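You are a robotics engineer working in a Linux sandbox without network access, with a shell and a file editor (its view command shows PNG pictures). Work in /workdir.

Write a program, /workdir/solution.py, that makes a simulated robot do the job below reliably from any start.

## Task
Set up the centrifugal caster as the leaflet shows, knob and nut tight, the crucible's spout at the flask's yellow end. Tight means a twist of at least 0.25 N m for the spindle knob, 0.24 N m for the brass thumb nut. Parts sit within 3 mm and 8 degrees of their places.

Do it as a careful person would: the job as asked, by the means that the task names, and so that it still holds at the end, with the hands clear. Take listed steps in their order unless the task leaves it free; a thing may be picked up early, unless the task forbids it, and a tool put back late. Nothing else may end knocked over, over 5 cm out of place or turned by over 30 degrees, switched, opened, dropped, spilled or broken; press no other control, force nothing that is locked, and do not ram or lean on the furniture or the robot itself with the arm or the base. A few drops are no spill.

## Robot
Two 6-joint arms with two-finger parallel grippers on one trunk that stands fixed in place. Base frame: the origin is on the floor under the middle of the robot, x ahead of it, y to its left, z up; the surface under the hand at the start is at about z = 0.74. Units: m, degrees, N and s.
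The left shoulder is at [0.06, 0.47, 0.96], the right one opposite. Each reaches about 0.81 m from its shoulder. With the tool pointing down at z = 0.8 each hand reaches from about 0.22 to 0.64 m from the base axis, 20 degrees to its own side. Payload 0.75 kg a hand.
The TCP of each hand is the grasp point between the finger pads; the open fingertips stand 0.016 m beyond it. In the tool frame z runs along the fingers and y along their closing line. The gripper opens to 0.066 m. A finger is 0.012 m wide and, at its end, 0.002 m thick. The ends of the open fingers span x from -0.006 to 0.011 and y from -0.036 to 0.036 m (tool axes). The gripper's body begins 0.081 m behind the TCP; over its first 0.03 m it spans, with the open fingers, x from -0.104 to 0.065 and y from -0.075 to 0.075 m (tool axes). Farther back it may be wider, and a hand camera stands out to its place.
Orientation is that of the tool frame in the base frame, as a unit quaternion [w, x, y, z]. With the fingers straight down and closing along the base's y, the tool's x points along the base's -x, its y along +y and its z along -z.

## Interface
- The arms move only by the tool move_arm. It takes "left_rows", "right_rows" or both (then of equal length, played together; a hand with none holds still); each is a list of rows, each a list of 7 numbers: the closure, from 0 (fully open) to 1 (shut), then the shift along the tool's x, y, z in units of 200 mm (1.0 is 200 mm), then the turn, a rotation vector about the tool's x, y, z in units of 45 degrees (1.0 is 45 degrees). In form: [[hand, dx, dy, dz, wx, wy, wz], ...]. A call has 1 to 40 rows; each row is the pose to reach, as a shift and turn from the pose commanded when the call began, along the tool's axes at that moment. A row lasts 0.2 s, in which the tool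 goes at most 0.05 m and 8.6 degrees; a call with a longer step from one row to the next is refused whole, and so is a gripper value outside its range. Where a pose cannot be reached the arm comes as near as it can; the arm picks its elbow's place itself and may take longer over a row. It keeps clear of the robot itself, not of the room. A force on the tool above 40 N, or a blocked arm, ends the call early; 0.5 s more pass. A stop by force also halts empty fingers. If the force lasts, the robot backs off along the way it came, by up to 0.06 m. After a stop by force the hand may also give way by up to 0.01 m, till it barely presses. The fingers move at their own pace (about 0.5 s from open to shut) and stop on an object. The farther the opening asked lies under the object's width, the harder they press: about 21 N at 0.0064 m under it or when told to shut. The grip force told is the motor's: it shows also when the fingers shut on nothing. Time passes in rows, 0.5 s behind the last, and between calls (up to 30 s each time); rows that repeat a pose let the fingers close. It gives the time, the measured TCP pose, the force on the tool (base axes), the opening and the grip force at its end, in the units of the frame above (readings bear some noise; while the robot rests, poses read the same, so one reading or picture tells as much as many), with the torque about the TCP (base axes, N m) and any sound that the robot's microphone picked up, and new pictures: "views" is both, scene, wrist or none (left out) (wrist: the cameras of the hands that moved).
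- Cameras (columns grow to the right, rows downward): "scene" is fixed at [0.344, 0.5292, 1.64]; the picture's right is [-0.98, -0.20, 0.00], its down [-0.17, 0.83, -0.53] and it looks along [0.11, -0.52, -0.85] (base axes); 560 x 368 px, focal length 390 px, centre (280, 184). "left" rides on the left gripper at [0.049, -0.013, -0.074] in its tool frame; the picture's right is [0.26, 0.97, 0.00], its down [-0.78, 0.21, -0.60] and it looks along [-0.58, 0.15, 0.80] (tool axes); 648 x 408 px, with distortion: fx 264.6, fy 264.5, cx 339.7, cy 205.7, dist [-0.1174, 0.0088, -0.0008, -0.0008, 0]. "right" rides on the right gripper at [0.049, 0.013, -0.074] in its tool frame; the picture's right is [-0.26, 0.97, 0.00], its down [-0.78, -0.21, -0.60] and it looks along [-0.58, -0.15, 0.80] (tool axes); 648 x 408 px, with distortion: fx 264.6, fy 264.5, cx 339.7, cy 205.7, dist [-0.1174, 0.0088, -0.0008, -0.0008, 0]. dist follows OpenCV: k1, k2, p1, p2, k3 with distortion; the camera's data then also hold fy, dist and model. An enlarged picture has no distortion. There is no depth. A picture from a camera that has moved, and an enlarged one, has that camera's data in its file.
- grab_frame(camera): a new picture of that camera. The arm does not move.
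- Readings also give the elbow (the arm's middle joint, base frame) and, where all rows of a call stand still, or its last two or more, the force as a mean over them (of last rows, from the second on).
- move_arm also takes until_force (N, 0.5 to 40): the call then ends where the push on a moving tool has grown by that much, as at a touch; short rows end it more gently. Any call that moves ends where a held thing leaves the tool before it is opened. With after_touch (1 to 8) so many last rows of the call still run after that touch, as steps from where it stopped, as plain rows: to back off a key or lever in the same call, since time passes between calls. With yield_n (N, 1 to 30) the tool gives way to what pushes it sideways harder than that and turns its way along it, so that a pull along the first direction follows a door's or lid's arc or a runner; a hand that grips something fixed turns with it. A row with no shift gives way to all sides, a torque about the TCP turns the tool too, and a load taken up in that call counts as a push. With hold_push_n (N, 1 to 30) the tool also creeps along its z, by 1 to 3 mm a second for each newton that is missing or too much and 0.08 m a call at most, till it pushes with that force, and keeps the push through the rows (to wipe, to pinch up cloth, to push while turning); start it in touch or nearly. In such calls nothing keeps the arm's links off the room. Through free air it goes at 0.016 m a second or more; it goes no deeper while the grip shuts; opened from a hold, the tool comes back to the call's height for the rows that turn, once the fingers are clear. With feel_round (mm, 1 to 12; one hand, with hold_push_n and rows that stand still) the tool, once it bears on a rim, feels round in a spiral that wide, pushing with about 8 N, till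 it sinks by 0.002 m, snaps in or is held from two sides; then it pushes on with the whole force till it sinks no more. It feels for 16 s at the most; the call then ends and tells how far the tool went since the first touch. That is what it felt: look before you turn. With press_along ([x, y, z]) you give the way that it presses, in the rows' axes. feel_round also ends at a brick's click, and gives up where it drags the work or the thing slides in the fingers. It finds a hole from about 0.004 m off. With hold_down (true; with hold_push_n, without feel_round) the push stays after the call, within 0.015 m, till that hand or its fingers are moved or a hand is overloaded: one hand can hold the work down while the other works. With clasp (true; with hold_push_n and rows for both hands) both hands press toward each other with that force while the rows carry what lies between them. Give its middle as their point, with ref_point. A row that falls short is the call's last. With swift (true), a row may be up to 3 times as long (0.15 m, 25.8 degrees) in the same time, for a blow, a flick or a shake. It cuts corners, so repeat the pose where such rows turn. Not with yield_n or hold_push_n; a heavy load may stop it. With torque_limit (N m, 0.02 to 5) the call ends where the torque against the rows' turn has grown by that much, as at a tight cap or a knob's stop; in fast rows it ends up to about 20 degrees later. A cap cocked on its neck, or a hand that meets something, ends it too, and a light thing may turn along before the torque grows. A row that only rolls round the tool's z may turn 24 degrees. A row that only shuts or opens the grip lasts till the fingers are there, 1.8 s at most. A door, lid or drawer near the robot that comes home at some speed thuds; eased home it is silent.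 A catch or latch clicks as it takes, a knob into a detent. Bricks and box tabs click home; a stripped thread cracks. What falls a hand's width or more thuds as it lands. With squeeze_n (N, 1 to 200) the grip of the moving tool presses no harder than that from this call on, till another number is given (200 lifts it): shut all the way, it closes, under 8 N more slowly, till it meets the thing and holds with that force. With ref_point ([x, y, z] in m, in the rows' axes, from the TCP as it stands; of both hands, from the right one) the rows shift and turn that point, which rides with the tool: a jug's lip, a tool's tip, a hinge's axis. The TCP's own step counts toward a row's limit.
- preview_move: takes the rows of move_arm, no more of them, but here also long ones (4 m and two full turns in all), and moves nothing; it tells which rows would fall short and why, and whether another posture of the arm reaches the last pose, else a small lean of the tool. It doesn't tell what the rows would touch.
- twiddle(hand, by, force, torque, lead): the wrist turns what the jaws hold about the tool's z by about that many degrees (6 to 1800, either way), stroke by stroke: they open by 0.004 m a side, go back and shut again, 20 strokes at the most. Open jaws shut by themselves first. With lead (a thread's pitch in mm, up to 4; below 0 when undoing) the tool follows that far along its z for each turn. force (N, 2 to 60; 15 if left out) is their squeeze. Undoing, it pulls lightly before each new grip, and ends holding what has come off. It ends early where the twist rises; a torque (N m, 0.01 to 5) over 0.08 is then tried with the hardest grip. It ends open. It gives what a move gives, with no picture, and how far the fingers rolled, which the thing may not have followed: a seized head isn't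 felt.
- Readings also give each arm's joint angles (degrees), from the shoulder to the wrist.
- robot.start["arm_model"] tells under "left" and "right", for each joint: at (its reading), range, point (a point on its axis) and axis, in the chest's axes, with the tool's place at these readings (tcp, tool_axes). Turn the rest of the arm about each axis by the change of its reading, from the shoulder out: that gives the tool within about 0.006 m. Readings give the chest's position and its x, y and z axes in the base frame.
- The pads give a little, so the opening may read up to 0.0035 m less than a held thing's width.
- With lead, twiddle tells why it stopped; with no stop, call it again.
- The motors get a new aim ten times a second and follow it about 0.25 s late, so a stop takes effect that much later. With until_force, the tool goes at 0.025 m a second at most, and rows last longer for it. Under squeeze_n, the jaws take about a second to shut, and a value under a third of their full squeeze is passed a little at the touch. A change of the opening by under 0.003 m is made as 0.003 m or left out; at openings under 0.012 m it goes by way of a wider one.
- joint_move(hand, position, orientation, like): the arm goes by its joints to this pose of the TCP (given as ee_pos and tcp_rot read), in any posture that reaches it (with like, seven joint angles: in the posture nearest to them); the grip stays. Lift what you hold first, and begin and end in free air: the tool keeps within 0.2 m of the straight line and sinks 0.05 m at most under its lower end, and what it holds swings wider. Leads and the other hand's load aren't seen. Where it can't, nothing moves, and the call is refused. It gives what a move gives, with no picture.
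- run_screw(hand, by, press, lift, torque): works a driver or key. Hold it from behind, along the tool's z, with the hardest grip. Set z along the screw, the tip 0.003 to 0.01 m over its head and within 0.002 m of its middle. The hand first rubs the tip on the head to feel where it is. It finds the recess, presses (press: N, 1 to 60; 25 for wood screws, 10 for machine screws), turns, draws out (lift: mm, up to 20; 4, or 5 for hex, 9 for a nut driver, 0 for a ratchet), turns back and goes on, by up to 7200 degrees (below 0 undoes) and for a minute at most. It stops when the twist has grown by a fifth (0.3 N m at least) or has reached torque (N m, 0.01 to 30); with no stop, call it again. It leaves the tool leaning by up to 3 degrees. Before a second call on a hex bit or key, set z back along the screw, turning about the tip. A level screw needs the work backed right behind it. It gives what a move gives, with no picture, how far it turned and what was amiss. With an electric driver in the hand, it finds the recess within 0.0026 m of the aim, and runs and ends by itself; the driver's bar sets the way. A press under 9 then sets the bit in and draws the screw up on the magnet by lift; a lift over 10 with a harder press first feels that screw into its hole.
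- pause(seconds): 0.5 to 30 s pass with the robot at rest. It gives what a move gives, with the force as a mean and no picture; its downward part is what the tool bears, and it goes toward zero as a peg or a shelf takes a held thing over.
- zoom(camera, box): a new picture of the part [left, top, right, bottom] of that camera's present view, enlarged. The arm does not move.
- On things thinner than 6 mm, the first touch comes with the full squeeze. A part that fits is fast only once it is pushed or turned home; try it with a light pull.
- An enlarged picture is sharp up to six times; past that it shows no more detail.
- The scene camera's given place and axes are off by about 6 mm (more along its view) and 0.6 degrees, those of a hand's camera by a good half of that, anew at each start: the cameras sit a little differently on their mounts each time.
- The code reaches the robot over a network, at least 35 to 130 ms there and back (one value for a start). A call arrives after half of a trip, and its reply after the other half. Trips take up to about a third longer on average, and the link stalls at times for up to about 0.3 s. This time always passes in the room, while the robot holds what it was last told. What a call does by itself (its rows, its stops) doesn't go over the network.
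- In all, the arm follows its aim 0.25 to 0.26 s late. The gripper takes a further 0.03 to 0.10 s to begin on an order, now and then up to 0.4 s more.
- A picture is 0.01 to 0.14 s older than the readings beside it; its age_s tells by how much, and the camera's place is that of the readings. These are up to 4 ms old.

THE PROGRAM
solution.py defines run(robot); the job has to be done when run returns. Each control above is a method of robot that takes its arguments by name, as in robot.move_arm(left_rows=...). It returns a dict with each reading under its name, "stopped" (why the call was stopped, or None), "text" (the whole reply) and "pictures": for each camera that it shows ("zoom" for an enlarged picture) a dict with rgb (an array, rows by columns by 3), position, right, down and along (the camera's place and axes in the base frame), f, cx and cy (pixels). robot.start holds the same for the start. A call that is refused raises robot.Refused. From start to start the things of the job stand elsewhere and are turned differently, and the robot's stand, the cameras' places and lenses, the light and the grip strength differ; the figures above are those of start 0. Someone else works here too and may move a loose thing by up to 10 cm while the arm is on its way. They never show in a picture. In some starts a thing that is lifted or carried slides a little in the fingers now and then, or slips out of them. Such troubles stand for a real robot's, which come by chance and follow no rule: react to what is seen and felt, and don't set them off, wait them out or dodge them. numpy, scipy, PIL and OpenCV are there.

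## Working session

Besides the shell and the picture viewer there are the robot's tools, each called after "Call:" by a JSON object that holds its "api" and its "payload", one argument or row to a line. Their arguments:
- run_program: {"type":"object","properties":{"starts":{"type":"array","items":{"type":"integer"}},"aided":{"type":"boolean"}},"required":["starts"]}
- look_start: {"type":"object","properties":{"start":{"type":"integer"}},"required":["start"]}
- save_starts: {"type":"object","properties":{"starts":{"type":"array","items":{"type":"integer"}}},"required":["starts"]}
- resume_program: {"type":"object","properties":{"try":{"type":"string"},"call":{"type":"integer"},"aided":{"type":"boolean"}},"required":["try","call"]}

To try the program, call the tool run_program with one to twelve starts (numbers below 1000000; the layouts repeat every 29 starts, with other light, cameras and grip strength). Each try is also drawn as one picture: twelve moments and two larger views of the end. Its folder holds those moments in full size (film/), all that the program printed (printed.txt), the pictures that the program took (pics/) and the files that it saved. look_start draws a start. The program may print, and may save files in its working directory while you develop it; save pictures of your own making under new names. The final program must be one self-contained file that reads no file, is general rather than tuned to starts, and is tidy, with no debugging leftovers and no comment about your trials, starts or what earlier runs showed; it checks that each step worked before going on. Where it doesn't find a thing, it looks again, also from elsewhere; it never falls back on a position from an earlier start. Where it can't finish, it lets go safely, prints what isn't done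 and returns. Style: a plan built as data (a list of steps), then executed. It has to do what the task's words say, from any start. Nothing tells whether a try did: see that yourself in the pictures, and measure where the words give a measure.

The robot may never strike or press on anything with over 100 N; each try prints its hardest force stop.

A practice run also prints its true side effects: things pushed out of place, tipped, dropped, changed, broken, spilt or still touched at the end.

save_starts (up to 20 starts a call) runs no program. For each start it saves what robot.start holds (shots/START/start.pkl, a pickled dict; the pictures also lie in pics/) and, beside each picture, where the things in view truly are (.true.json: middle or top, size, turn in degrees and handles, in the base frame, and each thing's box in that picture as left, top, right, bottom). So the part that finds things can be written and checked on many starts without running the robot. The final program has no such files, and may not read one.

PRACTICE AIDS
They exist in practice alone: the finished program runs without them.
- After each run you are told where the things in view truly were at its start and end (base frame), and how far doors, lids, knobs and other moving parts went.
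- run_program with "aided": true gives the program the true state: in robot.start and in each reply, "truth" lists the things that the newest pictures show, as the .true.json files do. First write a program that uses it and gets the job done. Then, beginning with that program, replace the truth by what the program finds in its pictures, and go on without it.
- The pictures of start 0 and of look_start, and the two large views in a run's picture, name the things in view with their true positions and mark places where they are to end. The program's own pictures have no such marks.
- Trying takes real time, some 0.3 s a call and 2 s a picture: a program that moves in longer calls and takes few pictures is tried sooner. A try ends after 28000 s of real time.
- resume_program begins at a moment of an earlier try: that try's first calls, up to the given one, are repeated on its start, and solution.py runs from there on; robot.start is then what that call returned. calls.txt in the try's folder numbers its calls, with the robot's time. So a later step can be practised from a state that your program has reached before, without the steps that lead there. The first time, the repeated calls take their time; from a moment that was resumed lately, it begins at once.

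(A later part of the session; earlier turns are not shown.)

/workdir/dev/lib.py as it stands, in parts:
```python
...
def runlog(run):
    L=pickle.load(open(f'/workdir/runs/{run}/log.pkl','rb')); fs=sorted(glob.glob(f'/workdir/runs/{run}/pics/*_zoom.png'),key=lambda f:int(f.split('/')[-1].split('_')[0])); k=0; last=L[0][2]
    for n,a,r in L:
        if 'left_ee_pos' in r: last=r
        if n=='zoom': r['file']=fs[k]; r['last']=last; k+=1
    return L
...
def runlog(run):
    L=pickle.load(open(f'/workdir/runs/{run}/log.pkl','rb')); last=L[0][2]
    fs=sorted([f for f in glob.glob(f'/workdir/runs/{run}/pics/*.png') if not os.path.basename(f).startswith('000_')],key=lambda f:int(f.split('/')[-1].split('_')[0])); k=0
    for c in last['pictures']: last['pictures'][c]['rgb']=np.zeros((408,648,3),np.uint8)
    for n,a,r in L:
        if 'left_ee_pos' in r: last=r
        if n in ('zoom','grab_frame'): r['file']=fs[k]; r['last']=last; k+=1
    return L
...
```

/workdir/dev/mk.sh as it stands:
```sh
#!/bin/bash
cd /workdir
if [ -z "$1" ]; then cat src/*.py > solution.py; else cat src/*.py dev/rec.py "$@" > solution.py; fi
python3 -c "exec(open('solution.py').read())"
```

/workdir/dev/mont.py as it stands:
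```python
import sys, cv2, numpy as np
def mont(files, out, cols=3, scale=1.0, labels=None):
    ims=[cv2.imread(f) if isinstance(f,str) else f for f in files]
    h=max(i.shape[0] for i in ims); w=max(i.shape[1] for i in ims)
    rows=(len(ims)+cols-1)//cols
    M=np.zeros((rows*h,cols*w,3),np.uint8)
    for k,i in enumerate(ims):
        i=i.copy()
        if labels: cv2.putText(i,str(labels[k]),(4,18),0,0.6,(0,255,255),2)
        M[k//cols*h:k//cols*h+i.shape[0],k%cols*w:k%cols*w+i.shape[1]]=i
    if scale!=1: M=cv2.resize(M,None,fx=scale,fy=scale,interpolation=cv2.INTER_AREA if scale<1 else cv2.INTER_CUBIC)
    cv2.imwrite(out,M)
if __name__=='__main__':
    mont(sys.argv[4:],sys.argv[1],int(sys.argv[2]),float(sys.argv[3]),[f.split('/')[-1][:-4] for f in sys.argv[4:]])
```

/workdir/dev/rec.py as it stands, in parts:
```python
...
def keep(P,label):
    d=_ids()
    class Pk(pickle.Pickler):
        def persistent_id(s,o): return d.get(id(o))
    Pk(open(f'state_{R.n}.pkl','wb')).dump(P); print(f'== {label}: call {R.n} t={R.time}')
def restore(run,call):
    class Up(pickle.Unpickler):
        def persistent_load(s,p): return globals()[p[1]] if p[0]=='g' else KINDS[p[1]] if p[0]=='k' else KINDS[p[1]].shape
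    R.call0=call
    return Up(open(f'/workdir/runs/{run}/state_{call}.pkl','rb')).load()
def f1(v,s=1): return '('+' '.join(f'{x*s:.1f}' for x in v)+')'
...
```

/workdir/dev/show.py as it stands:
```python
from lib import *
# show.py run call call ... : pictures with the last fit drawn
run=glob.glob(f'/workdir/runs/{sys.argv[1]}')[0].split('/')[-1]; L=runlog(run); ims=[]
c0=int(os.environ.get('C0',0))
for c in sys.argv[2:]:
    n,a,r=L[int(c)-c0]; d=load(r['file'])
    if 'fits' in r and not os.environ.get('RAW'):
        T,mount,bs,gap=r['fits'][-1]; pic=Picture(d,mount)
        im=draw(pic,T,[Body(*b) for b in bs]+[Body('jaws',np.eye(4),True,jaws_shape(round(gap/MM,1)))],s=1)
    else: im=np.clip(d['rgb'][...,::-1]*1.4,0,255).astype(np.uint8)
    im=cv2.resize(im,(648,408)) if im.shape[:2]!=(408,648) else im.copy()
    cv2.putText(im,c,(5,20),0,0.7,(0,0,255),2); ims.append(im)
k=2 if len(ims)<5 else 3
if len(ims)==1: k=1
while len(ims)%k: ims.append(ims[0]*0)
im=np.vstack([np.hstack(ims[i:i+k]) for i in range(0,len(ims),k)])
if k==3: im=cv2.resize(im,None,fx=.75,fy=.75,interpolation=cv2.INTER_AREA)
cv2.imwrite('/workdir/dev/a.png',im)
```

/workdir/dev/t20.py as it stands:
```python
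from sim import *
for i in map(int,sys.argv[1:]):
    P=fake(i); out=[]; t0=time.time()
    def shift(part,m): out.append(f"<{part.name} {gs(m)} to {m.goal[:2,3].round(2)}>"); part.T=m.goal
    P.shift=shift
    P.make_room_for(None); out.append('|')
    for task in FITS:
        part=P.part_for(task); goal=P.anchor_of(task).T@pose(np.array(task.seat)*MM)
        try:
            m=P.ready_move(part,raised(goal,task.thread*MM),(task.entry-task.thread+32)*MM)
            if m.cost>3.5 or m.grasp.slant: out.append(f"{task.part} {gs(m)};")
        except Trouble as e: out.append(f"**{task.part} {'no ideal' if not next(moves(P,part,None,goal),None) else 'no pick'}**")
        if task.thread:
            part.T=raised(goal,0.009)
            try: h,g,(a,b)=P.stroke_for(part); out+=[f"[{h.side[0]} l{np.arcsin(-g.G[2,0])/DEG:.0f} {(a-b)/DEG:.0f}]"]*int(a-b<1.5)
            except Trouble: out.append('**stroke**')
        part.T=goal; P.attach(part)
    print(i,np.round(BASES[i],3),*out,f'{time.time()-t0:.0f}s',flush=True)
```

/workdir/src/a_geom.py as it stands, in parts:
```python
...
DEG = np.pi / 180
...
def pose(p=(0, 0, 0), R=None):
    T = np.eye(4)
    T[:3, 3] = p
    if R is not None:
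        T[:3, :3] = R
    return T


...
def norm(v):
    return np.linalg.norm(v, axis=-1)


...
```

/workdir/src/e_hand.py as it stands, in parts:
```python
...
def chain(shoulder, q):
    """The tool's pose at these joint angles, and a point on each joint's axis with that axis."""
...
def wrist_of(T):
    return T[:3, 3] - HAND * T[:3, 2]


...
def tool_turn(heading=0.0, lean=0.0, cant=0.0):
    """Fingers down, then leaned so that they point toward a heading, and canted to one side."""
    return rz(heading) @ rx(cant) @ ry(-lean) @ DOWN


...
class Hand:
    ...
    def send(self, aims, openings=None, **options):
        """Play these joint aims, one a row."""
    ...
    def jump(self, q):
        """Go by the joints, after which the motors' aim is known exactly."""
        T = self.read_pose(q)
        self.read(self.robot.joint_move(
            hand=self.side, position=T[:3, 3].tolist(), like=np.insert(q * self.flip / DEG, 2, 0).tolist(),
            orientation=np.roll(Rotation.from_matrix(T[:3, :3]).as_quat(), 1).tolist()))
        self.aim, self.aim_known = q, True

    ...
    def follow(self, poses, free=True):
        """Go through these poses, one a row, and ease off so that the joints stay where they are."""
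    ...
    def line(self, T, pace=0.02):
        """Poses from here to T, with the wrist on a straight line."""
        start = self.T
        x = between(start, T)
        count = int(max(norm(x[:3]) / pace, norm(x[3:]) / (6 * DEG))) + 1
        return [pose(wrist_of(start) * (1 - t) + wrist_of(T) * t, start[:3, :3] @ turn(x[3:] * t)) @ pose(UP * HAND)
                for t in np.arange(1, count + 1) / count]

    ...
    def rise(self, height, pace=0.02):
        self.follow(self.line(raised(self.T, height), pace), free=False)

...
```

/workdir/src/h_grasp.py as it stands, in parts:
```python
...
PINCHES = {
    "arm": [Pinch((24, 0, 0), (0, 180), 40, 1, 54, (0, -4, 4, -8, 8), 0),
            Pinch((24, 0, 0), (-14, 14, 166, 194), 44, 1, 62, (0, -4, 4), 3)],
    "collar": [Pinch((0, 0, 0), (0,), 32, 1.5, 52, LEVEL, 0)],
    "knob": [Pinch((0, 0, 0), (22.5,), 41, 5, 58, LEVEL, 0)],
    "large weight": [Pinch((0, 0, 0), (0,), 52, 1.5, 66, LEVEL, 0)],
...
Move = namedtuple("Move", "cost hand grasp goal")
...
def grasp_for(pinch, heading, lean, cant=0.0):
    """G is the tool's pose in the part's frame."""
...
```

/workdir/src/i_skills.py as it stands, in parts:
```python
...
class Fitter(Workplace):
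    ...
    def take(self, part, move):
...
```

Call:
{"api": "run_program", "payload": {
  "starts": [2,5],
  "aided": true
}}

```text
start 2: the program ran to its end; ended at 188 s after 113 calls; force stops 0; side effects: caster arm is still touched; picture: runs/019_start2/film.png
truly, at the start (base frame, m): caster arm middle [0.284, -0.031, 0.773], turned -94.0 degrees; spindle collar middle [0.316, 0.186, 0.745], turned 69.0 degrees; large counterweight middle [0.529, 0.252, 0.746], turned 173.0 degrees; large counterweight middle [0.636, 0.137, 0.746], turned 3.0 degrees; small counterweight middle [0.522, 0.16, 0.746], turned 54.0 degrees; crucible carriage middle [0.435, -0.234, 0.748], turned 167.0 degrees; crucible middle [0.465, -0.322, 0.758], turned 72.0 degrees; flask cradle middle [0.393, -0.113, 0.752], turned 89.0 degrees; plaster flask middle [0.605, -0.212, 0.771], turned -115.0 degrees; spindle knob middle [0.339, 0.29, 0.75], turned -39.0 degrees; brass thumb nut middle [0.394, 0.182, 0.747], turned 41.0 degrees; pink wax ring middle [0.35, -0.465, 0.765], turned 0.0 degrees; pink wax ring middle [0.4, -0.465, 0.765], turned 0.0 degrees
truly, at the end (base frame, m): caster arm middle [0.29, -0.09, 0.794], turned 107.0 degrees; spindle collar middle [0.316, 0.186, 0.745], turned 69.0 degrees; large counterweight middle [0.529, 0.252, 0.746], turned 173.0 degrees; large counterweight middle [0.636, 0.137, 0.746], turned 3.0 degrees; small counterweight middle [0.366, -0.002, 0.746], turned 29.0 degrees; crucible carriage middle [0.435, -0.234, 0.748], turned 167.0 degrees; crucible middle [0.465, -0.322, 0.758], turned 72.0 degrees; flask cradle middle [0.393, -0.113, 0.752], turned 89.0 degrees; plaster flask middle [0.605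, -0.212, 0.771], turned -115.0 degrees; spindle knob middle [0.339, 0.29, 0.75], turned -39.0 degrees; brass thumb nut middle [0.394, 0.182, 0.747], turned 41.0 degrees; pink wax ring middle [0.35, -0.465, 0.765], turned 0.0 degrees; green wax ring middle [0.35, -0.515, 0.764], turned 0.0 degrees; pink wax ring middle [0.4, -0.465, 0.765], turned 0.0 degrees; blue wax ring middle [0.4, -0.515, 0.764], turned 0.0 degrees; pink wax ring middle [0.35, -0.565, 0.765], turned 0.0 degrees
[103] fit arm: the left arm stopped: stopped in row 5 (left hand): the arm was blocked; the commanded pos
steps 2/15 calls 113 pics 51 t=188 real 228 cpu 34

start 5: the program ran to its end; ended at 1153 s after 732 calls; force stops 0; side effects: none; picture: runs/019_start5/film.png
truly, at the start (base frame, m): caster arm middle [0.251, 0.035, 0.773], turned -90.0 degrees; spindle collar middle [0.306, 0.031, 0.745], turned 171.0 degrees; large counterweight middle [0.575, 0.109, 0.746], turned -151.0 degrees; large counterweight middle [0.368, 0.175, 0.746], turned -145.0 degrees; small counterweight middle [0.335, 0.255, 0.746], turned 27.0 degrees; crucible carriage middle [0.312, -0.291, 0.748], turned 105.0 degrees; crucible middle [0.343, -0.185, 0.758], turned -149.0 degrees; flask cradle middle [0.579, -0.086, 0.752], turned -56.0 degrees; plaster flask middle [0.48, -0.307, 0.771], turned -52.0 degrees; spindle knob middle [0.466, 0.292, 0.75], turned -169.0 degrees; brass thumb nut middle [0.253, 0.283, 0.747], turned 53.0 degrees; flask rest middle [0.479, -0.307, 0.746], turned -52.0 degrees; pink wax ring middle [0.35, -0.465, 0.765], turned 0.0 degrees; pink wax ring middle [0.3, -0.465, 0.765], turned 0.0 degrees; pink wax ring middle [0.4, -0.465, 0.765],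 turned 0.0 degrees; green wax ring middle [0.45, -0.465, 0.764], turned 0.0 degrees
truly, at the end (base frame, m): caster arm middle [0.455, -0.011, 0.835], turned -90.0 degrees; spindle collar middle [0.456, 0.005, 0.819], turned 168.0 degrees; large counterweight middle [0.455, 0.125, 0.832], turned -154.0 degrees; large counterweight middle [0.455, 0.125, 0.82], turned -133.0 degrees; small counterweight middle [0.455, 0.124, 0.844], turned 14.0 degrees; crucible carriage middle [0.456, -0.063, 0.822], turned 90.0 degrees; crucible middle [0.343, -0.185, 0.758], turned -149.0 degrees; flask cradle middle [0.457, -0.137, 0.826], turned -90.0 degrees; plaster flask middle [0.48, -0.307, 0.771], turned -52.0 degrees; spindle knob middle [0.455, 0.005, 0.834], turned -1.0 degrees; brass thumb nut middle [0.455, 0.125, 0.857], turned -18.0 degrees; flask rest middle [0.479, -0.307, 0.746], turned -52.0 degrees; pink wax ring middle [0.35, -0.465, 0.765], turned 0.0 degrees; pink wax ring middle [0.4, -0.465, 0.765], turned 0.0 degrees; pink wax ring middle [0.3, -0.465, 0.765], turned 0.0 degrees; green wax ring middle [0.45, -0.465, 0.764], turned 0.0 degrees
[658] fit crucible: the crucible is not where it was
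[671] fit crucible: the crucible is not where it was
[684] fit crucible: the crucible is not where it was
[696] fit crucible: the crucible is not where it was
[708] fit crucible: the crucible is not where it was
[720] fit crucible: the crucible is not where it was
[732] fit crucible: the crucible is not where it was
Traceback (most recent call last):
  File "solution.py", line 1351, in take
    self.approach(hand, part, grasp)
    ~~~~~~~~~~~~~^^^^^^^^^^^^^^^^^^^
  File "solution.py", line 1344, in approach
    raise Trouble(f"the {part.name} is not where it was")
<run_path>.Trouble: the crucible is not where it was

During handling of the above exception, another exception occurred:

Traceback (most recent call last):
  File "solution.py", line 1726, in <lambda>
    old=getattr(cls,name); setattr(cls,name,lambda *a,**k:g(old,*a,**k))
                                                          ~^^^^^^^^^^^^
  File "solution.py", line 1770, in _
    if R.troubles>MAXTROUBLE: raise RuntimeError('too many troubles')
                              ^^^^^^^^^^^^^^^^^^^^^^^^^^^^^^^^^^^^^^^
RuntimeError: too many troubles
```

```bash
cd /workdir; cat dev/o1.txt; (OMP_NUM_THREADS=1 python3 dev/t20.py $(seq 1 2 28) > dev/o2.txt 2>&1 &)
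```

```text
0 [0.555 0.055] | arm l4.3 w40 l40 c4; carriage r3.9 w4 l36; <flask r4.2 w50 l27 c16 to [ 0.5  -0.25]> 13s
2 [0.505 0.005] <small weight l0.4 w40 l8 to [0.44 0.25]> | 12s
4 [0.455 0.005] <large weight l0.6 w52 l-0 to [0.32 0.2 ]> | <arm l0.3 w40 l12 c-8 to [ 0.26 -0.  ]> 19s
6 [0.455 0.055] | <arm l3.5 w40 l-12 to [0.28 0.05]> 16s
8 [0.505 0.055] <large weight l0.2 w52 l8 to [0.5  0.37]> <small weight r0.9 w40 l12 to [ 0.26 -0.08]> | 14s
10 [0.605 0.055] <small weight l0.3 w40 l20 to [0.6  0.27]> | <arm r3.2 w40 l16 to [0.44 0.05]> arm l7.4 w44 l48; [l l40 75] cradle r6.9 w56 l36 c-7; carriage r5.4 w4 l44; <crucible r1.4 w38 l8 to [ 0.42 -0.28]> crucible r3.5 w56 l44; <flask r3.5 w50 l4 to [ 0.44 -0.23]> flask r4.9 w50 l40 c-8; 8s
12 [0.505 0.055] <small weight l0.6 w40 l16 to [0.36 0.1 ]> <carriage r1.2 w50 l24 to [ 0.36 -0.  ]> | 11s
14 [ 0.505 -0.045] <large weight r1.7 w52 l4 to [ 0.26 -0.1 ]> | 12s
16 [ 0.455 -0.095] <large weight l0.1 w52 l12 to [0.44 0.12]> <cradle r0.2 w56 l-0 to [ 0.42 -0.38]> | 14s
18 [0.455 0.005] <collar l0.6 w32 l8 to [0.5  0.27]> | 20s
20 [0.555 0.055] <small weight l0.1 w40 l8 to [0.46 0.2 ]> <carriage r1.6 w4 l20 to [ 0.56 -0.2 ]> | arm l4.3 w40 l36 c4; carriage r3.6 w4 l36; <flask r3.7 w50 l16 c8 to [ 0.54 -0.23]> 12s
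22 [ 0.455 -0.045] <collar l0.1 w32 l8 to [0.32 0.02]> | 13s
24 [ 0.505 -0.095] | <knob l0.2 w41 l8 to [0.28 0.07]> **small weight no pick** 12s
26 [0.555 0.055] <flask r4.7 w50 l32 c-8 to [ 0.58 -0.25]> | arm l3.8 w40 l36 c4; carriage r4.2 w4 l32; 10s
28 [0.505 0.155] <carriage r0.9 w4 l28 to [0.4  0.02]> | flask r4.4 w50 l28 c-8; 12s
```

```bash
cd /workdir && sed -n '/TAKE small/,$p' runs/019_start2/log.txt | cut -c1-210 | grep -v "follow [1-5] " | head -60; sed -n '/TAKE crucible/,$p' runs/019_start5/log.txt | cut -c1-200 | head -14
```

```text
TAKE small weight l cost 0.2 w40 lean 12 cant 0 slant 0 at (522.0 156.6 740.0) to (360.0 -0.0 740.0)
  55 l grip 58 F(-0.1 -0.3 -0.6) M[0.07, 0.06, 0.03] gap 58.1/0.2
  56 l follow 18 to (523.1 155.8 818.0) miss (2.3 0.9 -2.0)(-0.1 0.1 0.1) F(-1.5 0.4 -2.0) M[-0.14, -0.15, 0.03] gap 58.1/0.0
  57 l pic36 small weight ok=True sup 0.97/182 tool moved rel. (1.0 -1.3 -2.9)(0.3 0.6 0.1)
  59 l pic37 small weight ok=True sup 0.98/182 tool moved rel. (0.5 -0.1 0.0)(-0.0 0.1 0.1)
  61 l pic38 small weight ok=True sup 0.96/182 tool moved rel. (0.1 0.1 -0.1)(-0.0 0.1 0.0)
  63 l grip 0 F(-3.3 1.4 -0.3) M[-0.07, -0.14, 0.01] gap 39.2/29.5
  65 l pic39 held small weight sup 0.88/164 change (0.2 0.0 -0.3)(-0.0 0.1 0.0) at (517.5 158.7 756.0) tilt 0.3 true [[0.521, 0.16, 0.762] y54.0 t0 z[0.756, 0.768]]
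  66 l follow 11 to (360.9 -1.5 778.5) miss (0.7 -0.8 0.8)(-0.1 0.1 0.0) F(-4.2 4.7 -1.8) M[-0.12, -0.11, 0.03] gap 39.2/29.2
  67 l pic40 held small weight sup 0.85/164 change (-0.0 0.0 0.0)(0.0 -0.0 -0.0) at (360.4 -0.6 760.8) tilt 0.1 true [[0.365, -0.002, 0.767] y29.0 t0 z[0.761, 0.773]]
  68 l follow 6 to (360.9 -1.5 756.5) miss (1.4 -1.0 1.6)(-0.1 -0.1 0.1) F(-1.4 1.4 -1.1) M[-0.17, -0.07, 0.01] gap 39.2/29.6
  69 l grip 50 F(2.2 -4.3 -0.8) M[0.15, 0.11, -0.03] gap 50.2/0.0
  71 l pic41 small weight ok=True sup 0.97/182 tool moved rel. (-0.1 -0.6 0.5)(-0.0 0.0 0.1)
== DONE make room for arm: call 71 t=111.9
TAKE arm r cost 1.3 w40 lean 4 cant 0 slant 0 at (280.9 -16.3 740.0) to (300.0 -175.0 740.0)
  72 r grip 54 F(-2.2 -0.6 -2.1) M[0.02, -0.16, 0.04] gap 53.9/0.0
  73 l follow 20 to (280.0 420.0 1060.0) miss (0.1 -1.3 1.1)(-0.0 0.1 -0.1) F(2.0 -1.3 2.7) M[0.07, 0.14, 0.02] gap 50.2/0.0
  74 r follow 19 to (278.7 -37.4 816.6) miss (-2.9 -0.3 -1.4)(-0.1 0.1 -0.1) F(-1.6 -3.9 -0.8) M[0.17, 0.01, 0.0] gap 53.9/0.1
  75 r pic42 arm ok=True sup 0.71/478 tool moved rel. (3.7 -0.2 -1.6)(-0.3 0.2 -0.2)
  77 r pic43 arm ok=True sup 0.80/470 tool moved rel. (-0.1 0.3 -0.3)(0.0 -0.0 0.0)
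  79 r pic44 arm ok=True sup 0.82/451 tool moved rel. (0.1 0.2 -0.2)(0.1 -0.1 0.0)
  81 r grip 0 F(-0.8 1.0 1.8) M[-0.44, -0.03, -0.02] gap 39.8/29.3
  83 r pic45 held arm sup 0.89/436 change (1.0 -0.1 0.2)(0.1 -0.0 0.1) at (276.7 -16.3 757.3) tilt 0.3 true [[0.284, -0.031, 0.79] y-94.0 t0 z[0.757, 0.823]]
  84 r follow 38 to (294.8 -155.6 777.1) miss (1.7 1.0 -0.4)(0.2 -0.2 -0.1) F(-1.0 -2.1 -4.5) M[-0.05, -0.05, 0.04] gap 39.8/29.4
  85 r pic46 held arm sup 0.86/434 change (0.1 -0.0 0.1)(-0.1 0.0 0.0) at (300.9 -174.0 759.4) tilt 0.4 true [[0.308, -0.156, 0.792] y106.0 t0 z[0.759, 0.825]]
  86 r follow 6 to (294.9 -155.7 755.1) miss (1.5 0.9 2.5)(0.1 -0.2 -0.1) F(-3.2 -5.6 -3.6) M[-0.07, 0.01, 0.02] gap 39.8/28.8
  87 r grip 50 F(-2.2 -2.3 0.8) M[-0.18, 0.09, 0.04] gap 49.9/0.0
  89 r pic47 arm ok=True sup 0.86/471 tool moved rel. (1.1 0.8 -0.2)(-0.3 0.2 0.1)
TAKE arm l cost 1.2 w40 lean 32 cant 0 slant 0 at (300.0 -175.0 740.0) to (501.0 1.0 802.0)
  90 l grip 54 F(0.7 -0.4 -0.4) M[0.05, 0.09, 0.02] gap 54.1/0.1
  91 r follow 18 to (280.0 -420.0 1060.0) miss (0.8 -0.4 1.1)(-0.1 0.1 0.1) F(0.6 0.1 -0.8) M[0.04, 0.06, -0.03] gap 49.9/0.0
  92 l follow 23 to (293.2 -149.5 818.3) miss (-0.4 -1.0 -1.7)(-0.1 -0.1 0.1) F(2.4 -5.1 0.1) M[0.14, 0.09, 0.01] gap 54.1/0.1
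  93 l pic48 arm ok=True sup 0.90/406 tool moved rel. (-6.2 -6.1 1.1)(-0.1 0.1 -0.3)
  95 l pic49 arm ok=True sup 0.86/468 tool moved rel. (0.3 -0.3 0.2)(-0.2 -0.0 0.0)
  97 l pic50 arm ok=True sup 0.88/461 tool moved rel. (-0.1 0.2 0.0)(-0.0 0.1 -0.0)
  100 l grip 0 F(0.3 -1.1 0.1) M[-0.24, -0.27, 0.1] gap 39.8/29.5
  102 l pic51 held arm sup 0.94/418 change (-1.0 -0.0 -0.4)(0.3 -1.6 -0.2) at (304.9 -165.9 741.6) tilt 0.1 true [[0.308, -0.153, 0.774] y106.0 t0 z[0.741, 0.808]]
   STOPPED move_arm stopped in row 5 (left hand): the arm was blocked; the commanded pose is now the measured one
  103 l follow 16 to (501.6 27.1 891.3) miss (-206.4 -157.5 -131.4)(3.9 0.9 17.1) F(3.3 -5.7 -0.2) M[0.19, -0.15, 0.03] gap 39.8/28.6
fit the arm: the left arm stopped: stopped in row 5 (left hand): the arm was blocked; the commanded pose is now the measured one
== RECOVER: call 103 t=170.4
   STOPPED move_arm stopped in row 6 (left hand): the arm was blocked; the commanded pose is now the measured one
  104 l follow 6 to (295.2 -130.3 819.8) miss (-1.1 7.2 -59.6)(2.7 0.4 0.0) F(1.6 -5.3 -0.4) M[0.33, 0.16, 0.02] gap 39.8/29.3
fit the arm: the left arm stopped: stopped in row 6 (left hand): the arm was blocked; the commanded pose is now the measured one
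== RECOVER: call 104 t=172.1
   STOPPED move_arm stopped in row 6 (left hand): the arm was blocked; the commanded pose is now the measured one
  105 l follow 7 to (294.1 -123.1 820.2) miss (-1.2 4.3 -59.9)(1.4 0.3 -0.0) F(2.4 -4.6 -0.8) M[0.37, 0.11, 0.04] gap 39.8/29.4
fit the arm: the left arm stopped: stopped in row 6 (left hand): the arm was blocked; the commanded pose is now the measured one
== RECOVER: call 105 t=173.8
   STOPPED move_arm stopped in row 6 (left hand): the arm was blocked; the commanded pose is now the measured one
  106 l follow 7 to (293.0 -118.8 820.4) miss (-2.1 4.1 -59.2)(1.5 0.7 -0.2) F(1.1 -4.8 0.1) M[0.19, 0.08, 0.0] gap 39.8/29.1
fit the arm: the left arm stopped: stopped in row 6 (left hand): the arm was blocked; the commanded pose is now the measured one
== RECOVER: call 106 t=175.6
   STOPPED move_arm stopped in row 6 (left hand): the arm was blocked; the commanded pose is now the measured one
  107 l follow 6 to (290.8 -114.7 821.1) miss (-0.6 5.0 -60.5)(1.7 0.2 0.1) F(0.9 -4.7 0.0) M[0.37, 0.11, 0.04] gap 39.8/28.9
fit the arm: the left arm stopped: stopped in row 6 (left hand): the arm was blocked; the commanded pose is now the measured one
== RECOVER: call 107 t=177.3
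   STOPPED move_arm stopped in row 7 (left hand): the arm was blocked; the commanded pose is now the measured one
  108 l follow 7 to (290.3 -109.6 820.7) miss (-2.4 5.5 -57.3)(1.8 1.1 0.2) F(0.7 -2.0 -3.2) M[0.18, 0.03, 0.01] gap 39.8/28.8
fit the arm: the left arm stopped: stopped in row 7 (left hand): the arm was blocked; the commanded pose is now the measured one
TAKE crucible r cost 0.5 w38 lean 8 cant 0 slant 0 at (348.5 -184.1 740.0) to (456.9 -66.6 823.3)
  652 r grip 56 F(1.5 1.1 -0.5) M[-0.07, 0.09, -0.01] gap 56.4/0.0
  653 r follow 18 to (348.6 -184.1 830.4) miss (-0.1 -0.4 0.1)(-0.1 -0.1 -0.0) F(0.1 0.4 -0.6) M[0.02, -0.11, 0.07] gap 56.4/0.2
  654 r pic197 crucible ok=True sup 0.75/245 tool moved rel. (1.5 -0.7 -0.8)(0.2 -0.5 0.1)
  655 r follow 4 to (347.8 -182.7 794.6) miss (-1.3 -0.8 -0.8)(-0.1 0.2 -0.2) F(-1.1 -1.3 -1.1) M[0.07, -0.12, 0.09] gap 56.4/0.1
  656 r pic198 crucible ok=True sup 0.70/247 tool moved rel. (0.4 0.2 -0.2)(0.1 -0.3 -0.0)
  657 r follow 2 to (347.9 -182.5 774.7) miss (0.4 0.7 0.1)(0.1 -0.1 0.2) F(1.6 0.7 0.1) M[-0.05, 0.0, 0.03] gap 56.4/0.1
  658 r pic199 crucible ok=False sup 0.52/246 tool moved rel. (-0.0 0.0 0.0)(-0.0 0.0 -0.0)
fit the crucible: the crucible is not where it was
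== RECOVER: call 658 t=1059.0
  659 l grip 60 F(-0.2 0.3 -0.3) M[-0.04, 0.08, 0.0] gap 60.5/0.1
  660 r grip 66 F(0.7 0.5 -0.8) M[-0.03, -0.01, 0.03] gap 66.0/0.1
  661 r follow 7 to (348.3 -181.7 834.9) miss (1.0 1.1 1.8)(0.5 -0.0 0.0) F(1.2 1.7 -0.7) M[-0.09, 0.12, -0.04] gap 66.0/0.1
  662 r follow 11 to (290.0 -220.0 1020.0) miss (-0.8 -0.8 3.2)(0.4 -0.2 -0.0) F(-0.1 -0.7 -0.5) M[0.06, -0.01, 0.01] gap 66.0/0.2
```

View /workdir/runs/019_start2/film.png

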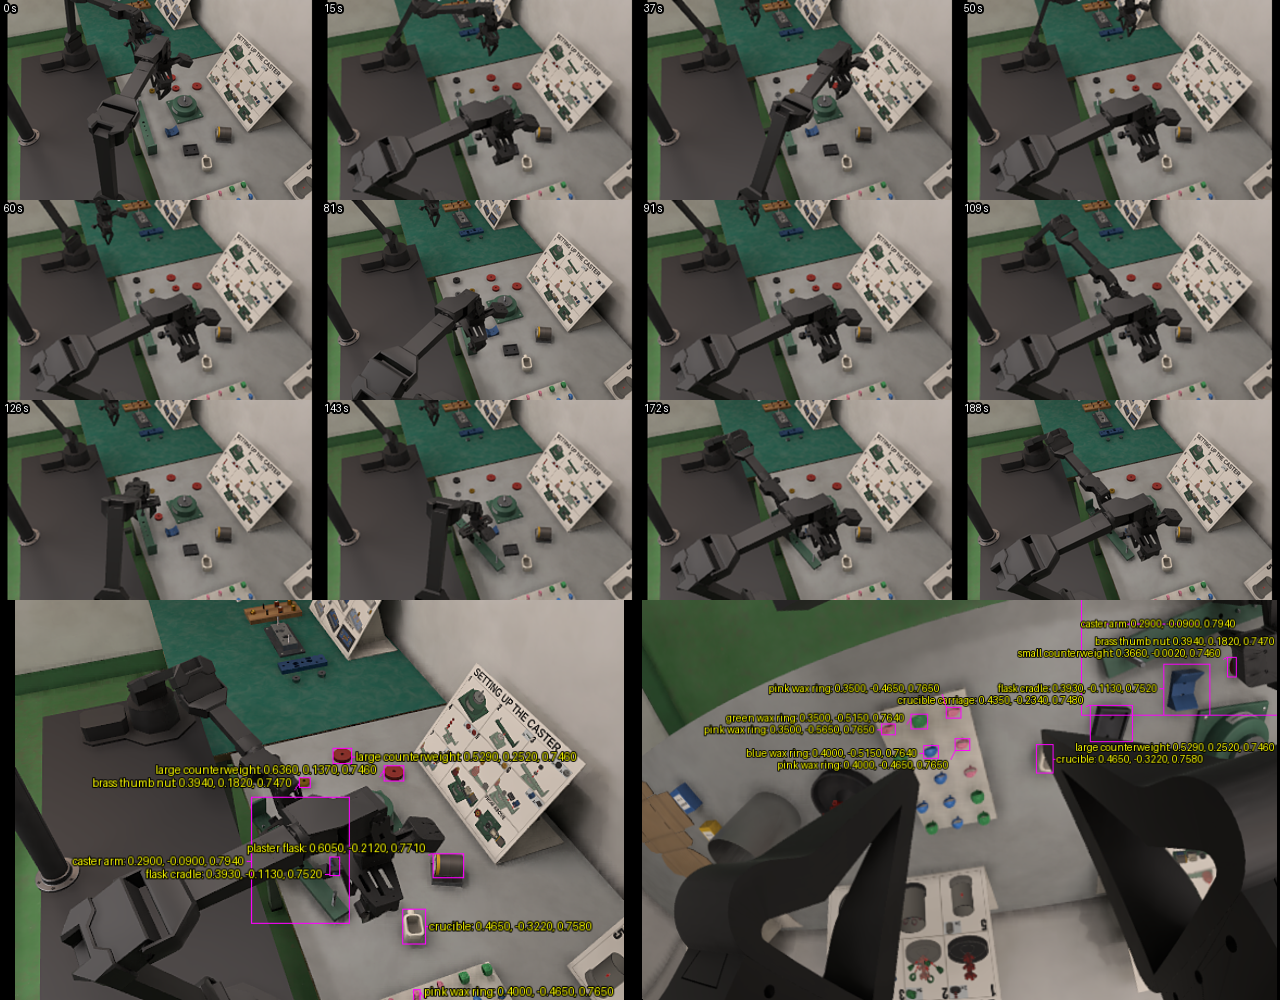

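```bash
cd /workdir && python3 - <<'EOF'
import sys; sys.path.insert(0,'/workdir/dev')
from lib import *
L=runlog('019_start2')
for c in range(99,114):
    n,a,r=L[c]
    if n=='move_arm': print(c,r['left_joint angles'],r['left_ee_pos'],r['left_wrist_force'],len(a.get('left_rows',[])),round(r['time'],1))
print(L[103][2]['text'][:900])
for c in range(3,12): print(c,L[c][0],L[c][1].get('box'))
EOF
sed -n '/TAKE arm/,/DONE fit arm/p' runs/019_start5/log.txt | cut -c1-190 | grep -v "base ok"; grep -E "^ +101 " runs/019_start2/log.txt
```

```text
99 [67.7, 59.1, 0.0, 57.7, 5.6, 30.9, -12.4] [0.3024, -0.1474, 0.76] [2.9, -7.7, -1.1] 3 166.1
100 [67.6, 59.0, 0.0, 57.8, 6.0, 30.6, -12.7] [0.3028, -0.1475, 0.7598] [0.3, -1.1, 0.1] 1 167.1
101 [67.7, 58.9, 0.0, 57.3, 4.8, 32.6, -11.5] [0.3028, -0.1446, 0.7616] [0.4, -1.4, -8.3] 5 168.7
103 [67.6, 58.6, 0.0, 56.6, 4.2, 37.7, -10.9] [0.2998, -0.1337, 0.7603] [3.3, -5.7, -0.2] 18 170.4
104 [67.6, 58.4, 0.0, 56.1, 3.0, 41.1, -10.1] [0.2988, -0.1267, 0.7606] [1.6, -5.3, -0.4] 9 172.1
105 [67.6, 58.2, 0.0, 56.0, 2.6, 42.8, -9.8] [0.2976, -0.1223, 0.7607] [2.4, -4.6, -0.8] 10 173.8
106 [67.6, 58.0, 0.0, 55.7, 2.7, 44.8, -10.0] [0.2955, -0.1181, 0.7614] [1.1, -4.8, 0.1] 10 175.6
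107 [67.6, 58.0, 0.0, 55.5, 2.0, 46.8, -9.5] [0.2949, -0.1131, 0.7609] [0.9, -4.7, 0.0] 9 177.3
108 [67.5, 57.7, 0.0, 55.1, 2.2, 49.6, -9.3] [0.2924, -0.1076, 0.7636] [0.7, -2.0, -3.2] 10 179.1
109 [67.5, 57.7, 0.0, 54.6, 1.8, 51.9, -8.9] [0.2915, -0.1027, 0.7644] [0.7, -1.1, -3.0] 9 180.8
110 [67.5, 57.6, 0.0, 54.2, 1.0, 53.9, -8.3] [0.2913, -0.0976, 0.7653] [1.8, -4.3, -3.2] 9 182.4
111 [67.5, 57.6, 0.0, 53.6, 0.7, 56.4, -7.9] [0.2904, -0.0927, 0.7671] [1.8, -4.5, -2.6] 9 184.1
112 [67.5, 57.5, 0.0, 52.3, 0.5, 59.8, -7.6] [0.2895, -0.0884, 0.7731] [1.8, -4.8, -3.4] 9 185.9
113 [67.5, 57.4, 0.0, 50.4, 0.6, 64.2, -7.6] [0.2869, -0.0839, 0.7816] [1.7, -4.9, -1.9] 9 187.8
time: 170.4
left_ee_pos: [0.2998, -0.1337, 0.7603]
left_tcp_rot: [0.193, 0.597, 0.767, -0.136]
left_wrist_force: [3.3, -5.7, -0.2]
left_ft_torque: [0.19, -0.15, 0.03]
left_finger_gap: 0.0398
left_gripper_force: 28.6
left_joint angles: [67.6, 58.6, 0.0, 56.6, 4.2, 37.7, -10.9]
left_elbow: [0.1701, 0.205, 1.065]
right_ee_pos: [0.2975, -0.422, 1.0625]
right_tcp_rot: [0.014, -0.032, 0.999, -0.027]
right_wrist_force: [0.5, 0.5, -0.4]
right_ft_torque: [-0.06, -0.04, 0.04]
right_finger_gap: 0.0499
right_gripper_force: 0.0
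right_joint angles: [14.2, -22.7, 0.0, 112.3, -3.4, 89.6, 10.4]
right_elbow: [0.0009, -0.485, 1.2599]
left joints allow a turn about the tool's z of: [160.0, -180.0]
chest position: [-0.0, 0.0002, 0.96]
chest axes: [[1.0, 0.0, 0.0], [0.0, 1.0, 0.0], [0.0, 0.0, 1.0]]
stops so far: 1
stopped in row 5 (left hand): the arm was blocked; the commanded pose is now the measured one
3 move_arm None
4 zoom [207, 97, 454, 252]
5 grab_frame None
6 move_arm None
7 grab_frame None
8 move_arm None
9 grab_frame None
10 zoom [97, 0, 346, 156]
11 zoom [342, 106, 450, 174]
TAKE arm l cost 2.7 w40 lean 8 cant -4 slant 0 at (253.1 48.3 740.0) to (260.0 25.0 740.0)
  59 l grip 54 F(0.3 0.4 0.2) M[-0.05, 0.04, -0.03] gap 54.1/0.0
  60 l follow 21 to (253.6 22.2 818.9) miss (1.7 0.0 0.5)(-0.0 0.1 -0.1) F(0.2 0.8 0.6) M[0.08, 0.09, -0.02] gap 54.1/0.0
  61 l pic38 arm ok=True sup 0.81/485 tool moved rel. (-0.3 -1.5 0.2)(-0.1 0.0 0.2)
  62 l follow 4 to (253.9 23.4 782.9) miss (0.7 0.9 0.3)(0.1 -0.1 0.2) F(0.6 1.3 0.6) M[0.09, 0.1, -0.04] gap 54.1/0.1
  63 l pic39 arm ok=True sup 0.85/485 tool moved rel. (0.2 -0.3 -0.5)(-0.1 0.0 -0.2)
  64 l follow 2 to (253.8 23.3 762.9) miss (-0.5 0.7 -2.0)(0.2 0.2 -0.0) F(-0.2 -0.2 -0.2) M[0.17, 0.01, -0.04] gap 54.1/0.1
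  65 l pic40 arm ok=True sup 0.85/483 tool moved rel. (0.3 -0.2 -0.5)(-0.0 0.1 0.1)
  66 l follow 1 to (253.4 23.3 758.9) miss (0.3 -0.5 1.2)(-0.1 -0.1 0.1) F(0.7 0.3 1.3) M[0.12, 0.13, 0.03] gap 54.1/0.0
  67 l grip 0 F(-0.8 0.5 1.1) M[0.03, 0.01, 0.03] gap 40.3/33.5
  68 l follow 3 to (253.4 23.3 778.9) miss (-0.8 -0.5 -4.3)(0.2 0.2 -0.3) F(0.5 -2.0 -6.4) M[0.17, 0.04, -0.04] gap 40.3/32.8
  69 l pic41 held arm sup 0.83/444 change (0.7 -0.1 -0.1)(0.3 -0.4 -0.2) at (252.1 49.8 754.4) tilt 0.5 true [[0.25, 0.035, 0.787] y-90.0 t1 z[0.754, 0.821]]
  70 l follow 7 to (267.8 -1.7 780.0) miss (-0.0 -1.7 0.9)(-0.0 -0.1 -0.1) F(-1.1 2.7 -4.7) M[0.08, 0.06, 0.0] gap 40.3/33.6
  71 l pic42 held arm sup 0.82/444 change (0.1 0.1 -0.1)(-0.5 0.1 0.0) at (260.5 22.7 761.0) tilt 0.7 true [[0.263, 0.008, 0.794] y-74.0 t0 z[0.76, 0.827]]
  72 l follow 6 to (268.0 -1.7 757.9) miss (1.7 -2.4 2.7)(-0.4 -0.3 0.0) F(0.6 -2.0 -3.8) M[0.09, 0.07, 0.0] gap 40.3/33.2
  73 l grip 50 F(-1.2 3.3 -2.6) M[-0.11, -0.14, 0.01] gap 50.3/0.1
  74 l follow 3 to (269.7 -4.2 790.8) miss (-0.3 -0.0 -6.0)(0.3 0.2 -0.1) F(2.5 -4.7 -2.0) M[-0.05, -0.04, 0.01] gap 50.3/0.0
  75 l pic43 arm ok=True sup 0.78/485 tool moved rel. (-0.5 0.7 0.0)(0.0 0.1 0.2)
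TAKE arm r cost 0.8 w40 lean 20 cant 0 slant 0 at (262.3 21.7 740.0) to (457.6 1.8 802.0)
  76 r grip 54 F(0.3 -0.1 0.3) M[0.05, 0.01, 0.02] gap 54.1/0.1
  77 l follow 20 to (280.0 420.0 1060.0) miss (0.3 -0.2 -0.1)(0.2 -0.0 -0.2) F(1.8 -1.6 0.5) M[0.02, 0.09, -0.03] gap 50.3/0.1
  78 r follow 25 to (268.5 -1.6 818.1) miss (0.7 0.6 0.5)(0.1 -0.2 0.1) F(0.4 -1.0 -0.6) M[-0.01, -0.05, 0.02] gap 54.1/0.0
  79 r pic44 arm ok=True sup 0.73/464 tool moved rel. (-0.4 2.1 -0.3)(0.2 0.2 -0.8)
  80 r follow 4 to (268.9 -3.1 782.1) miss (-0.3 -0.4 0.3)(-0.0 -0.1 0.1) F(-2.5 -3.2 0.9) M[0.1, -0.06, -0.07] gap 54.1/0.0
  81 r pic45 arm ok=True sup 0.80/471 tool moved rel. (-0.1 -0.1 0.1)(0.1 0.0 0.0)
  82 r follow 3 to (269.0 -2.7 762.1) miss (0.1 0.7 0.3)(0.2 0.0 0.0) F(1.2 2.1 -0.5) M[-0.06, 0.01, 0.05] gap 54.1/0.1
  83 r pic46 arm ok=True sup 0.87/474 tool moved rel. (0.0 0.1 -0.1)(0.1 -0.1 0.1)
  84 r follow 2 to (269.1 -2.6 758.1) miss (0.0 0.1 -0.3)(-0.0 -0.1 0.2) F(-1.0 -1.2 -0.4) M[0.06, -0.12, -0.01] gap 54.1/0.0
  85 r grip 0 F(-0.1 0.7 0.6) M[0.02, -0.06, 0.09] gap 39.9/33.2
  86 r follow 3 to (269.1 -2.6 778.1) miss (-0.5 -0.1 -3.8)(-0.2 0.2 -0.1) F(-0.5 1.0 -5.4) M[-0.13, 0.07, 0.06] gap 39.9/33.0
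  87 r pic47 held arm sup 0.93/444 change (-1.5 0.1 0.1)(-0.5 -0.5 0.1) at (263.0 20.6 756.5) tilt 0.6 true [[0.265, 0.008, 0.79] y-75.0 t0 z[0.756, 0.823]]
  88 r follow 12 to (457.2 -23.4 889.7) miss (2.0 0.8 2.2)(0.2 -0.3 -0.1) F(-4.1 -4.1 -6.0) M[0.09, -0.08, -0.03] gap 39.9/33.2
  89 r pic48 held arm sup 0.89/419 change (0.1 -0.1 0.1)(0.4 0.1 -0.1) at (460.7 1.9 873.9) tilt 0.8 true [[0.458, -0.008, 0.906] y-91.0 t1 z[0.873, 0.939]]
  90 r follow 3 to (457.2 -23.4 871.8) miss (0.9 1.1 0.3)(0.4 -0.2 -0.4) F(-0.4 -1.3 -5.9) M[0.13, -0.05, -0.05] gap 39.9/33.0
  91 r pic49 held arm sup 0.92/379 change (0.0 0.0 -0.0)(-0.1 0.1 0.0) at (459.4 2.1 854.1) tilt 0.3 true [[0.457, -0.009, 0.886] y-90.0 t0 z[0.853, 0.919]]
  92 r follow 2 to (457.2 -23.4 863.8) miss (0.1 0.4 -0.8)(0.1 -0.1 -0.0) F(-6.0 -5.1 -7.0) M[0.15, -0.09, -0.05] gap 39.9/32.9
  93 r pic50 held arm sup 0.93/368 change (0.0 -0.1 0.0)(0.1 0.0 -0.0) at (458.8 1.0 844.9) tilt 0.3 true [[0.456, -0.01, 0.877] y-90.0 t0 z[0.843, 0.911]]
  94 r follow 6 to (457.2 -23.4 847.8) miss (-1.2 0.1 -3.4)(-0.3 0.3 0.2) F(-3.8 -3.9 -6.8) M[0.13, -0.08, -0.02] gap 39.9/32.4
  95 r pic51 held arm sup 0.91/351 change (-0.1 -0.0 -0.2)(0.2 -0.6 -0.1) at (456.8 1.1 826.5) tilt 0.2 true [[0.455, -0.011, 0.859] y-90.0 t0 z[0.825, 0.892]]
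  96 r follow 11 to (457.2 -23.2 817.8) miss (0.5 -0.2 11.7)(0.4 -0.3 0.6) F(-12.8 -14.1 0.6) M[0.17, 0.03, 0.15] gap 39.9/33.1
  97 r follow 14 to (457.2 -23.2 817.8) miss (0.8 -0.0 11.6)(0.4 -0.1 0.3) F(-3.3 -5.5 7.5) M[-0.08, 0.42, 0.23] gap 39.9/33.1
  98 r follow 14 to (457.2 -23.2 817.8) miss (1.0 0.3 11.8)(0.3 -0.1 0.2) F(-4.5 -6.7 6.0) M[-0.22, 0.37, 0.12] gap 39.9/32.5
  99 r pic52 held arm sup 0.84/279 change (-1.3 0.3 -2.8)(-0.7 -6.4 -0.1) at (459.2 1.4 814.8) tilt 6.7 true [[0.457, -0.014, 0.844] y-90.0 t6 z[0.793, 0.896]]
  100 r follow 7 to (458.4 -23.8 868.6) miss (-2.5 -0.3 -23.2)(-1.2 1.5 0.0) F(14.1 14.8 -7.8) M[-0.15, 0.04, 0.05] gap 39.9/33.2
  101 r follow 7 to (457.2 -21.7 889.5) miss (0.7 0.2 1.9)(0.2 -0.1 -0.1) F(-1.0 -0.1 -5.1) M[-0.02, 0.06, 0.02] gap 39.9/33.0
  102 r pic53 held arm sup 0.87/402 change (-0.1 -0.0 -0.1)(-0.2 -0.2 0.0) at (459.1 1.2 874.0) tilt 0.3 true [[0.458, -0.01, 0.906] y-90.0 t0 z[0.872, 0.939]]
  103 r follow 3 to (457.1 -21.8 871.4) miss (0.4 0.1 0.2)(0.0 0.2 0.1) F(-5.9 -7.1 -6.4) M[0.13, -0.08, -0.01] gap 39.9/33.1
  104 r pic54 held arm sup 0.90/362 change (0.1 0.0 0.0)(-0.0 0.1 0.0) at (458.8 1.0 854.6) tilt 0.2 true [[0.457, -0.01, 0.887] y-90.0 t1 z[0.852, 0.921]]
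  105 r follow 2 to (457.1 -21.7 863.4) miss (-0.0 1.0 0.3)(0.2 -0.1 -0.1) F(6.6 8.2 -4.2) M[-0.1, 0.12, -0.02] gap 39.9/32.7
  106 r follow 1 to (457.1 -21.7 863.4) miss (-0.6 0.2 0.8)(-0.1 0.0 0.3) F(-5.9 -6.7 -6.8) M[0.13, -0.05, 0.0] gap 39.9/33.0
  107 r pic55 held arm sup 0.87/345 change (-0.0 -0.1 0.0)(0.2 -0.0 -0.1) at (457.7 0.9 846.5) tilt 0.3 true [[0.456, -0.01, 0.879] y-90.0 t1 z[0.844, 0.914]]
  108 r follow 7 to (457.1 -21.7 847.5) miss (-1.0 0.5 -1.0)(-0.1 0.0 0.1) F(-3.0 -2.5 -5.5) M[-0.04, -0.1, 0.03] gap 39.9/32.9
  109 r pic56 held arm sup 0.85/345 change (0.0 0.0 0.0)(-0.1 0.1 0.0) at (457.6 1.0 828.6) tilt 0.3 true [[0.456, -0.01, 0.86] y-90.0 t1 z[0.825, 0.895]]
  110 r follow 12 to (457.1 -21.7 817.5) miss (-0.8 -0.0 4.5)(-0.1 0.0 0.3) F(-5.7 -6.4 0.9) M[-0.01, 0.01, 0.09] gap 39.9/33.1
  111 r pic57 held arm sup 0.82/337 change (-0.8 -0.0 -1.6)(-0.2 -3.9 0.2) at (457.7 1.2 806.2) tilt 3.6 true [[0.456, -0.013, 0.836] y-90.0 t3 z[0.793, 0.879]]
  112 r grip 50 F(3.6 4.6 -0.7) M[-0.11, 0.1, 0.03] gap 50.0/0.0
  113 r follow 5 to (458.0 -21.5 847.0) miss (-1.3 -1.1 -5.1)(-0.3 0.5 0.0) F(7.5 7.8 0.4) M[-0.09, 0.13, 0.02] gap 50.0/0.1
  115 r pic59 arm ok=True sup 0.83/459 tool moved rel. (-0.2 0.4 -0.9)(-0.0 -0.1 -0.3)
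  INSPECT arm miss (0.3 -0.0 0.9)(-0.1 0.0 0.3) sup 0.83 true [[0.455, -0.011, 0.835] y-90.0 t0 z[0.802, 0.868]]
== DONE fit arm: call 115 t=176.4
  101 l follow 3 to (298.4 -143.6 778.3) miss (-0.2 2.5 -17.3)(0.9 0.3 0.1) F(0.4 -1.4 -8.3) M[-0.03, -0.05, -0.03] gap 39.8/29.1
```

```bash
cd /workdir && cat > dev/e11.py <<'EOF'
def taus(h):
    T,pts,ax=chain(h.shoulder,h.q); F=np.array(h.reply[h.side+'_wrist_force']); M=np.array(h.reply[h.side+'_ft_torque'])
    return np.cross(ax,T[:3,3]-pts)@F+np.array(ax)@M
def main(R):
    P=restore('019_start2',71); h=P.hands[1]; part=[b for b in P.loose if b.name=='arm'][0]
    g=grasp_for(PINCHES['arm'][0],np.pi,36*DEG)
    P.take(part,Move(0,h,g,part.T))
    a=66*DEG
    def at(r,z): return pose((0.06+r*np.cos(a),-0.47+r*np.sin(a),z),tool_turn(a,36*DEG))
    h.rise(0.1); h.follow(h.line(at(0.52,0.87)),free=False); keep(P,'up')
    for r in (0.52,0.56,0.60,0.63,0.66,0.685,0.705):
        h.follow(h.line(at(r,0.86)),free=False); q0=h.q.copy(); a0=h.aim.copy()
        print('R',r,'q',f1(h.q,1/DEG),'wrist %.3f'%norm((wrist_of(h.T)-h.shoulder)[:2]),'z %.3f'%h.T[2,3],file=R.out); s=''
        for d in range(1,9):
            try: h.send([a0-np.eye(6)[1]*d*DEG]*2)
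            except Trouble: s+=' BLOCKED'; break
            s+=f' [{(h.q-h.aim)[1]/DEG:.1f} {(q0-h.q)[1]/DEG:.1f} {taus(h)[1]:.1f}]'
            if (q0-h.q)[1]>1.5*DEG: break
        print(s,file=R.out)
        if not h.aim_known: h.jump(a0)
EOF
dev/mk.sh dev/e11.py; python3 dev/show.py 019_start2 10; cp dev/a.png dev/b.png; python3 dev/show.py 019_start5 654 658; python3 -c "
import cv2,numpy as np
a=cv2.imread('/workdir/dev/a.png');b=cv2.imread('/workdir/dev/b.png');cv2.imwrite('/workdir/dev/a.png',np.hstack([b[:,150:600],a]))"
```

```text
(no output)
```

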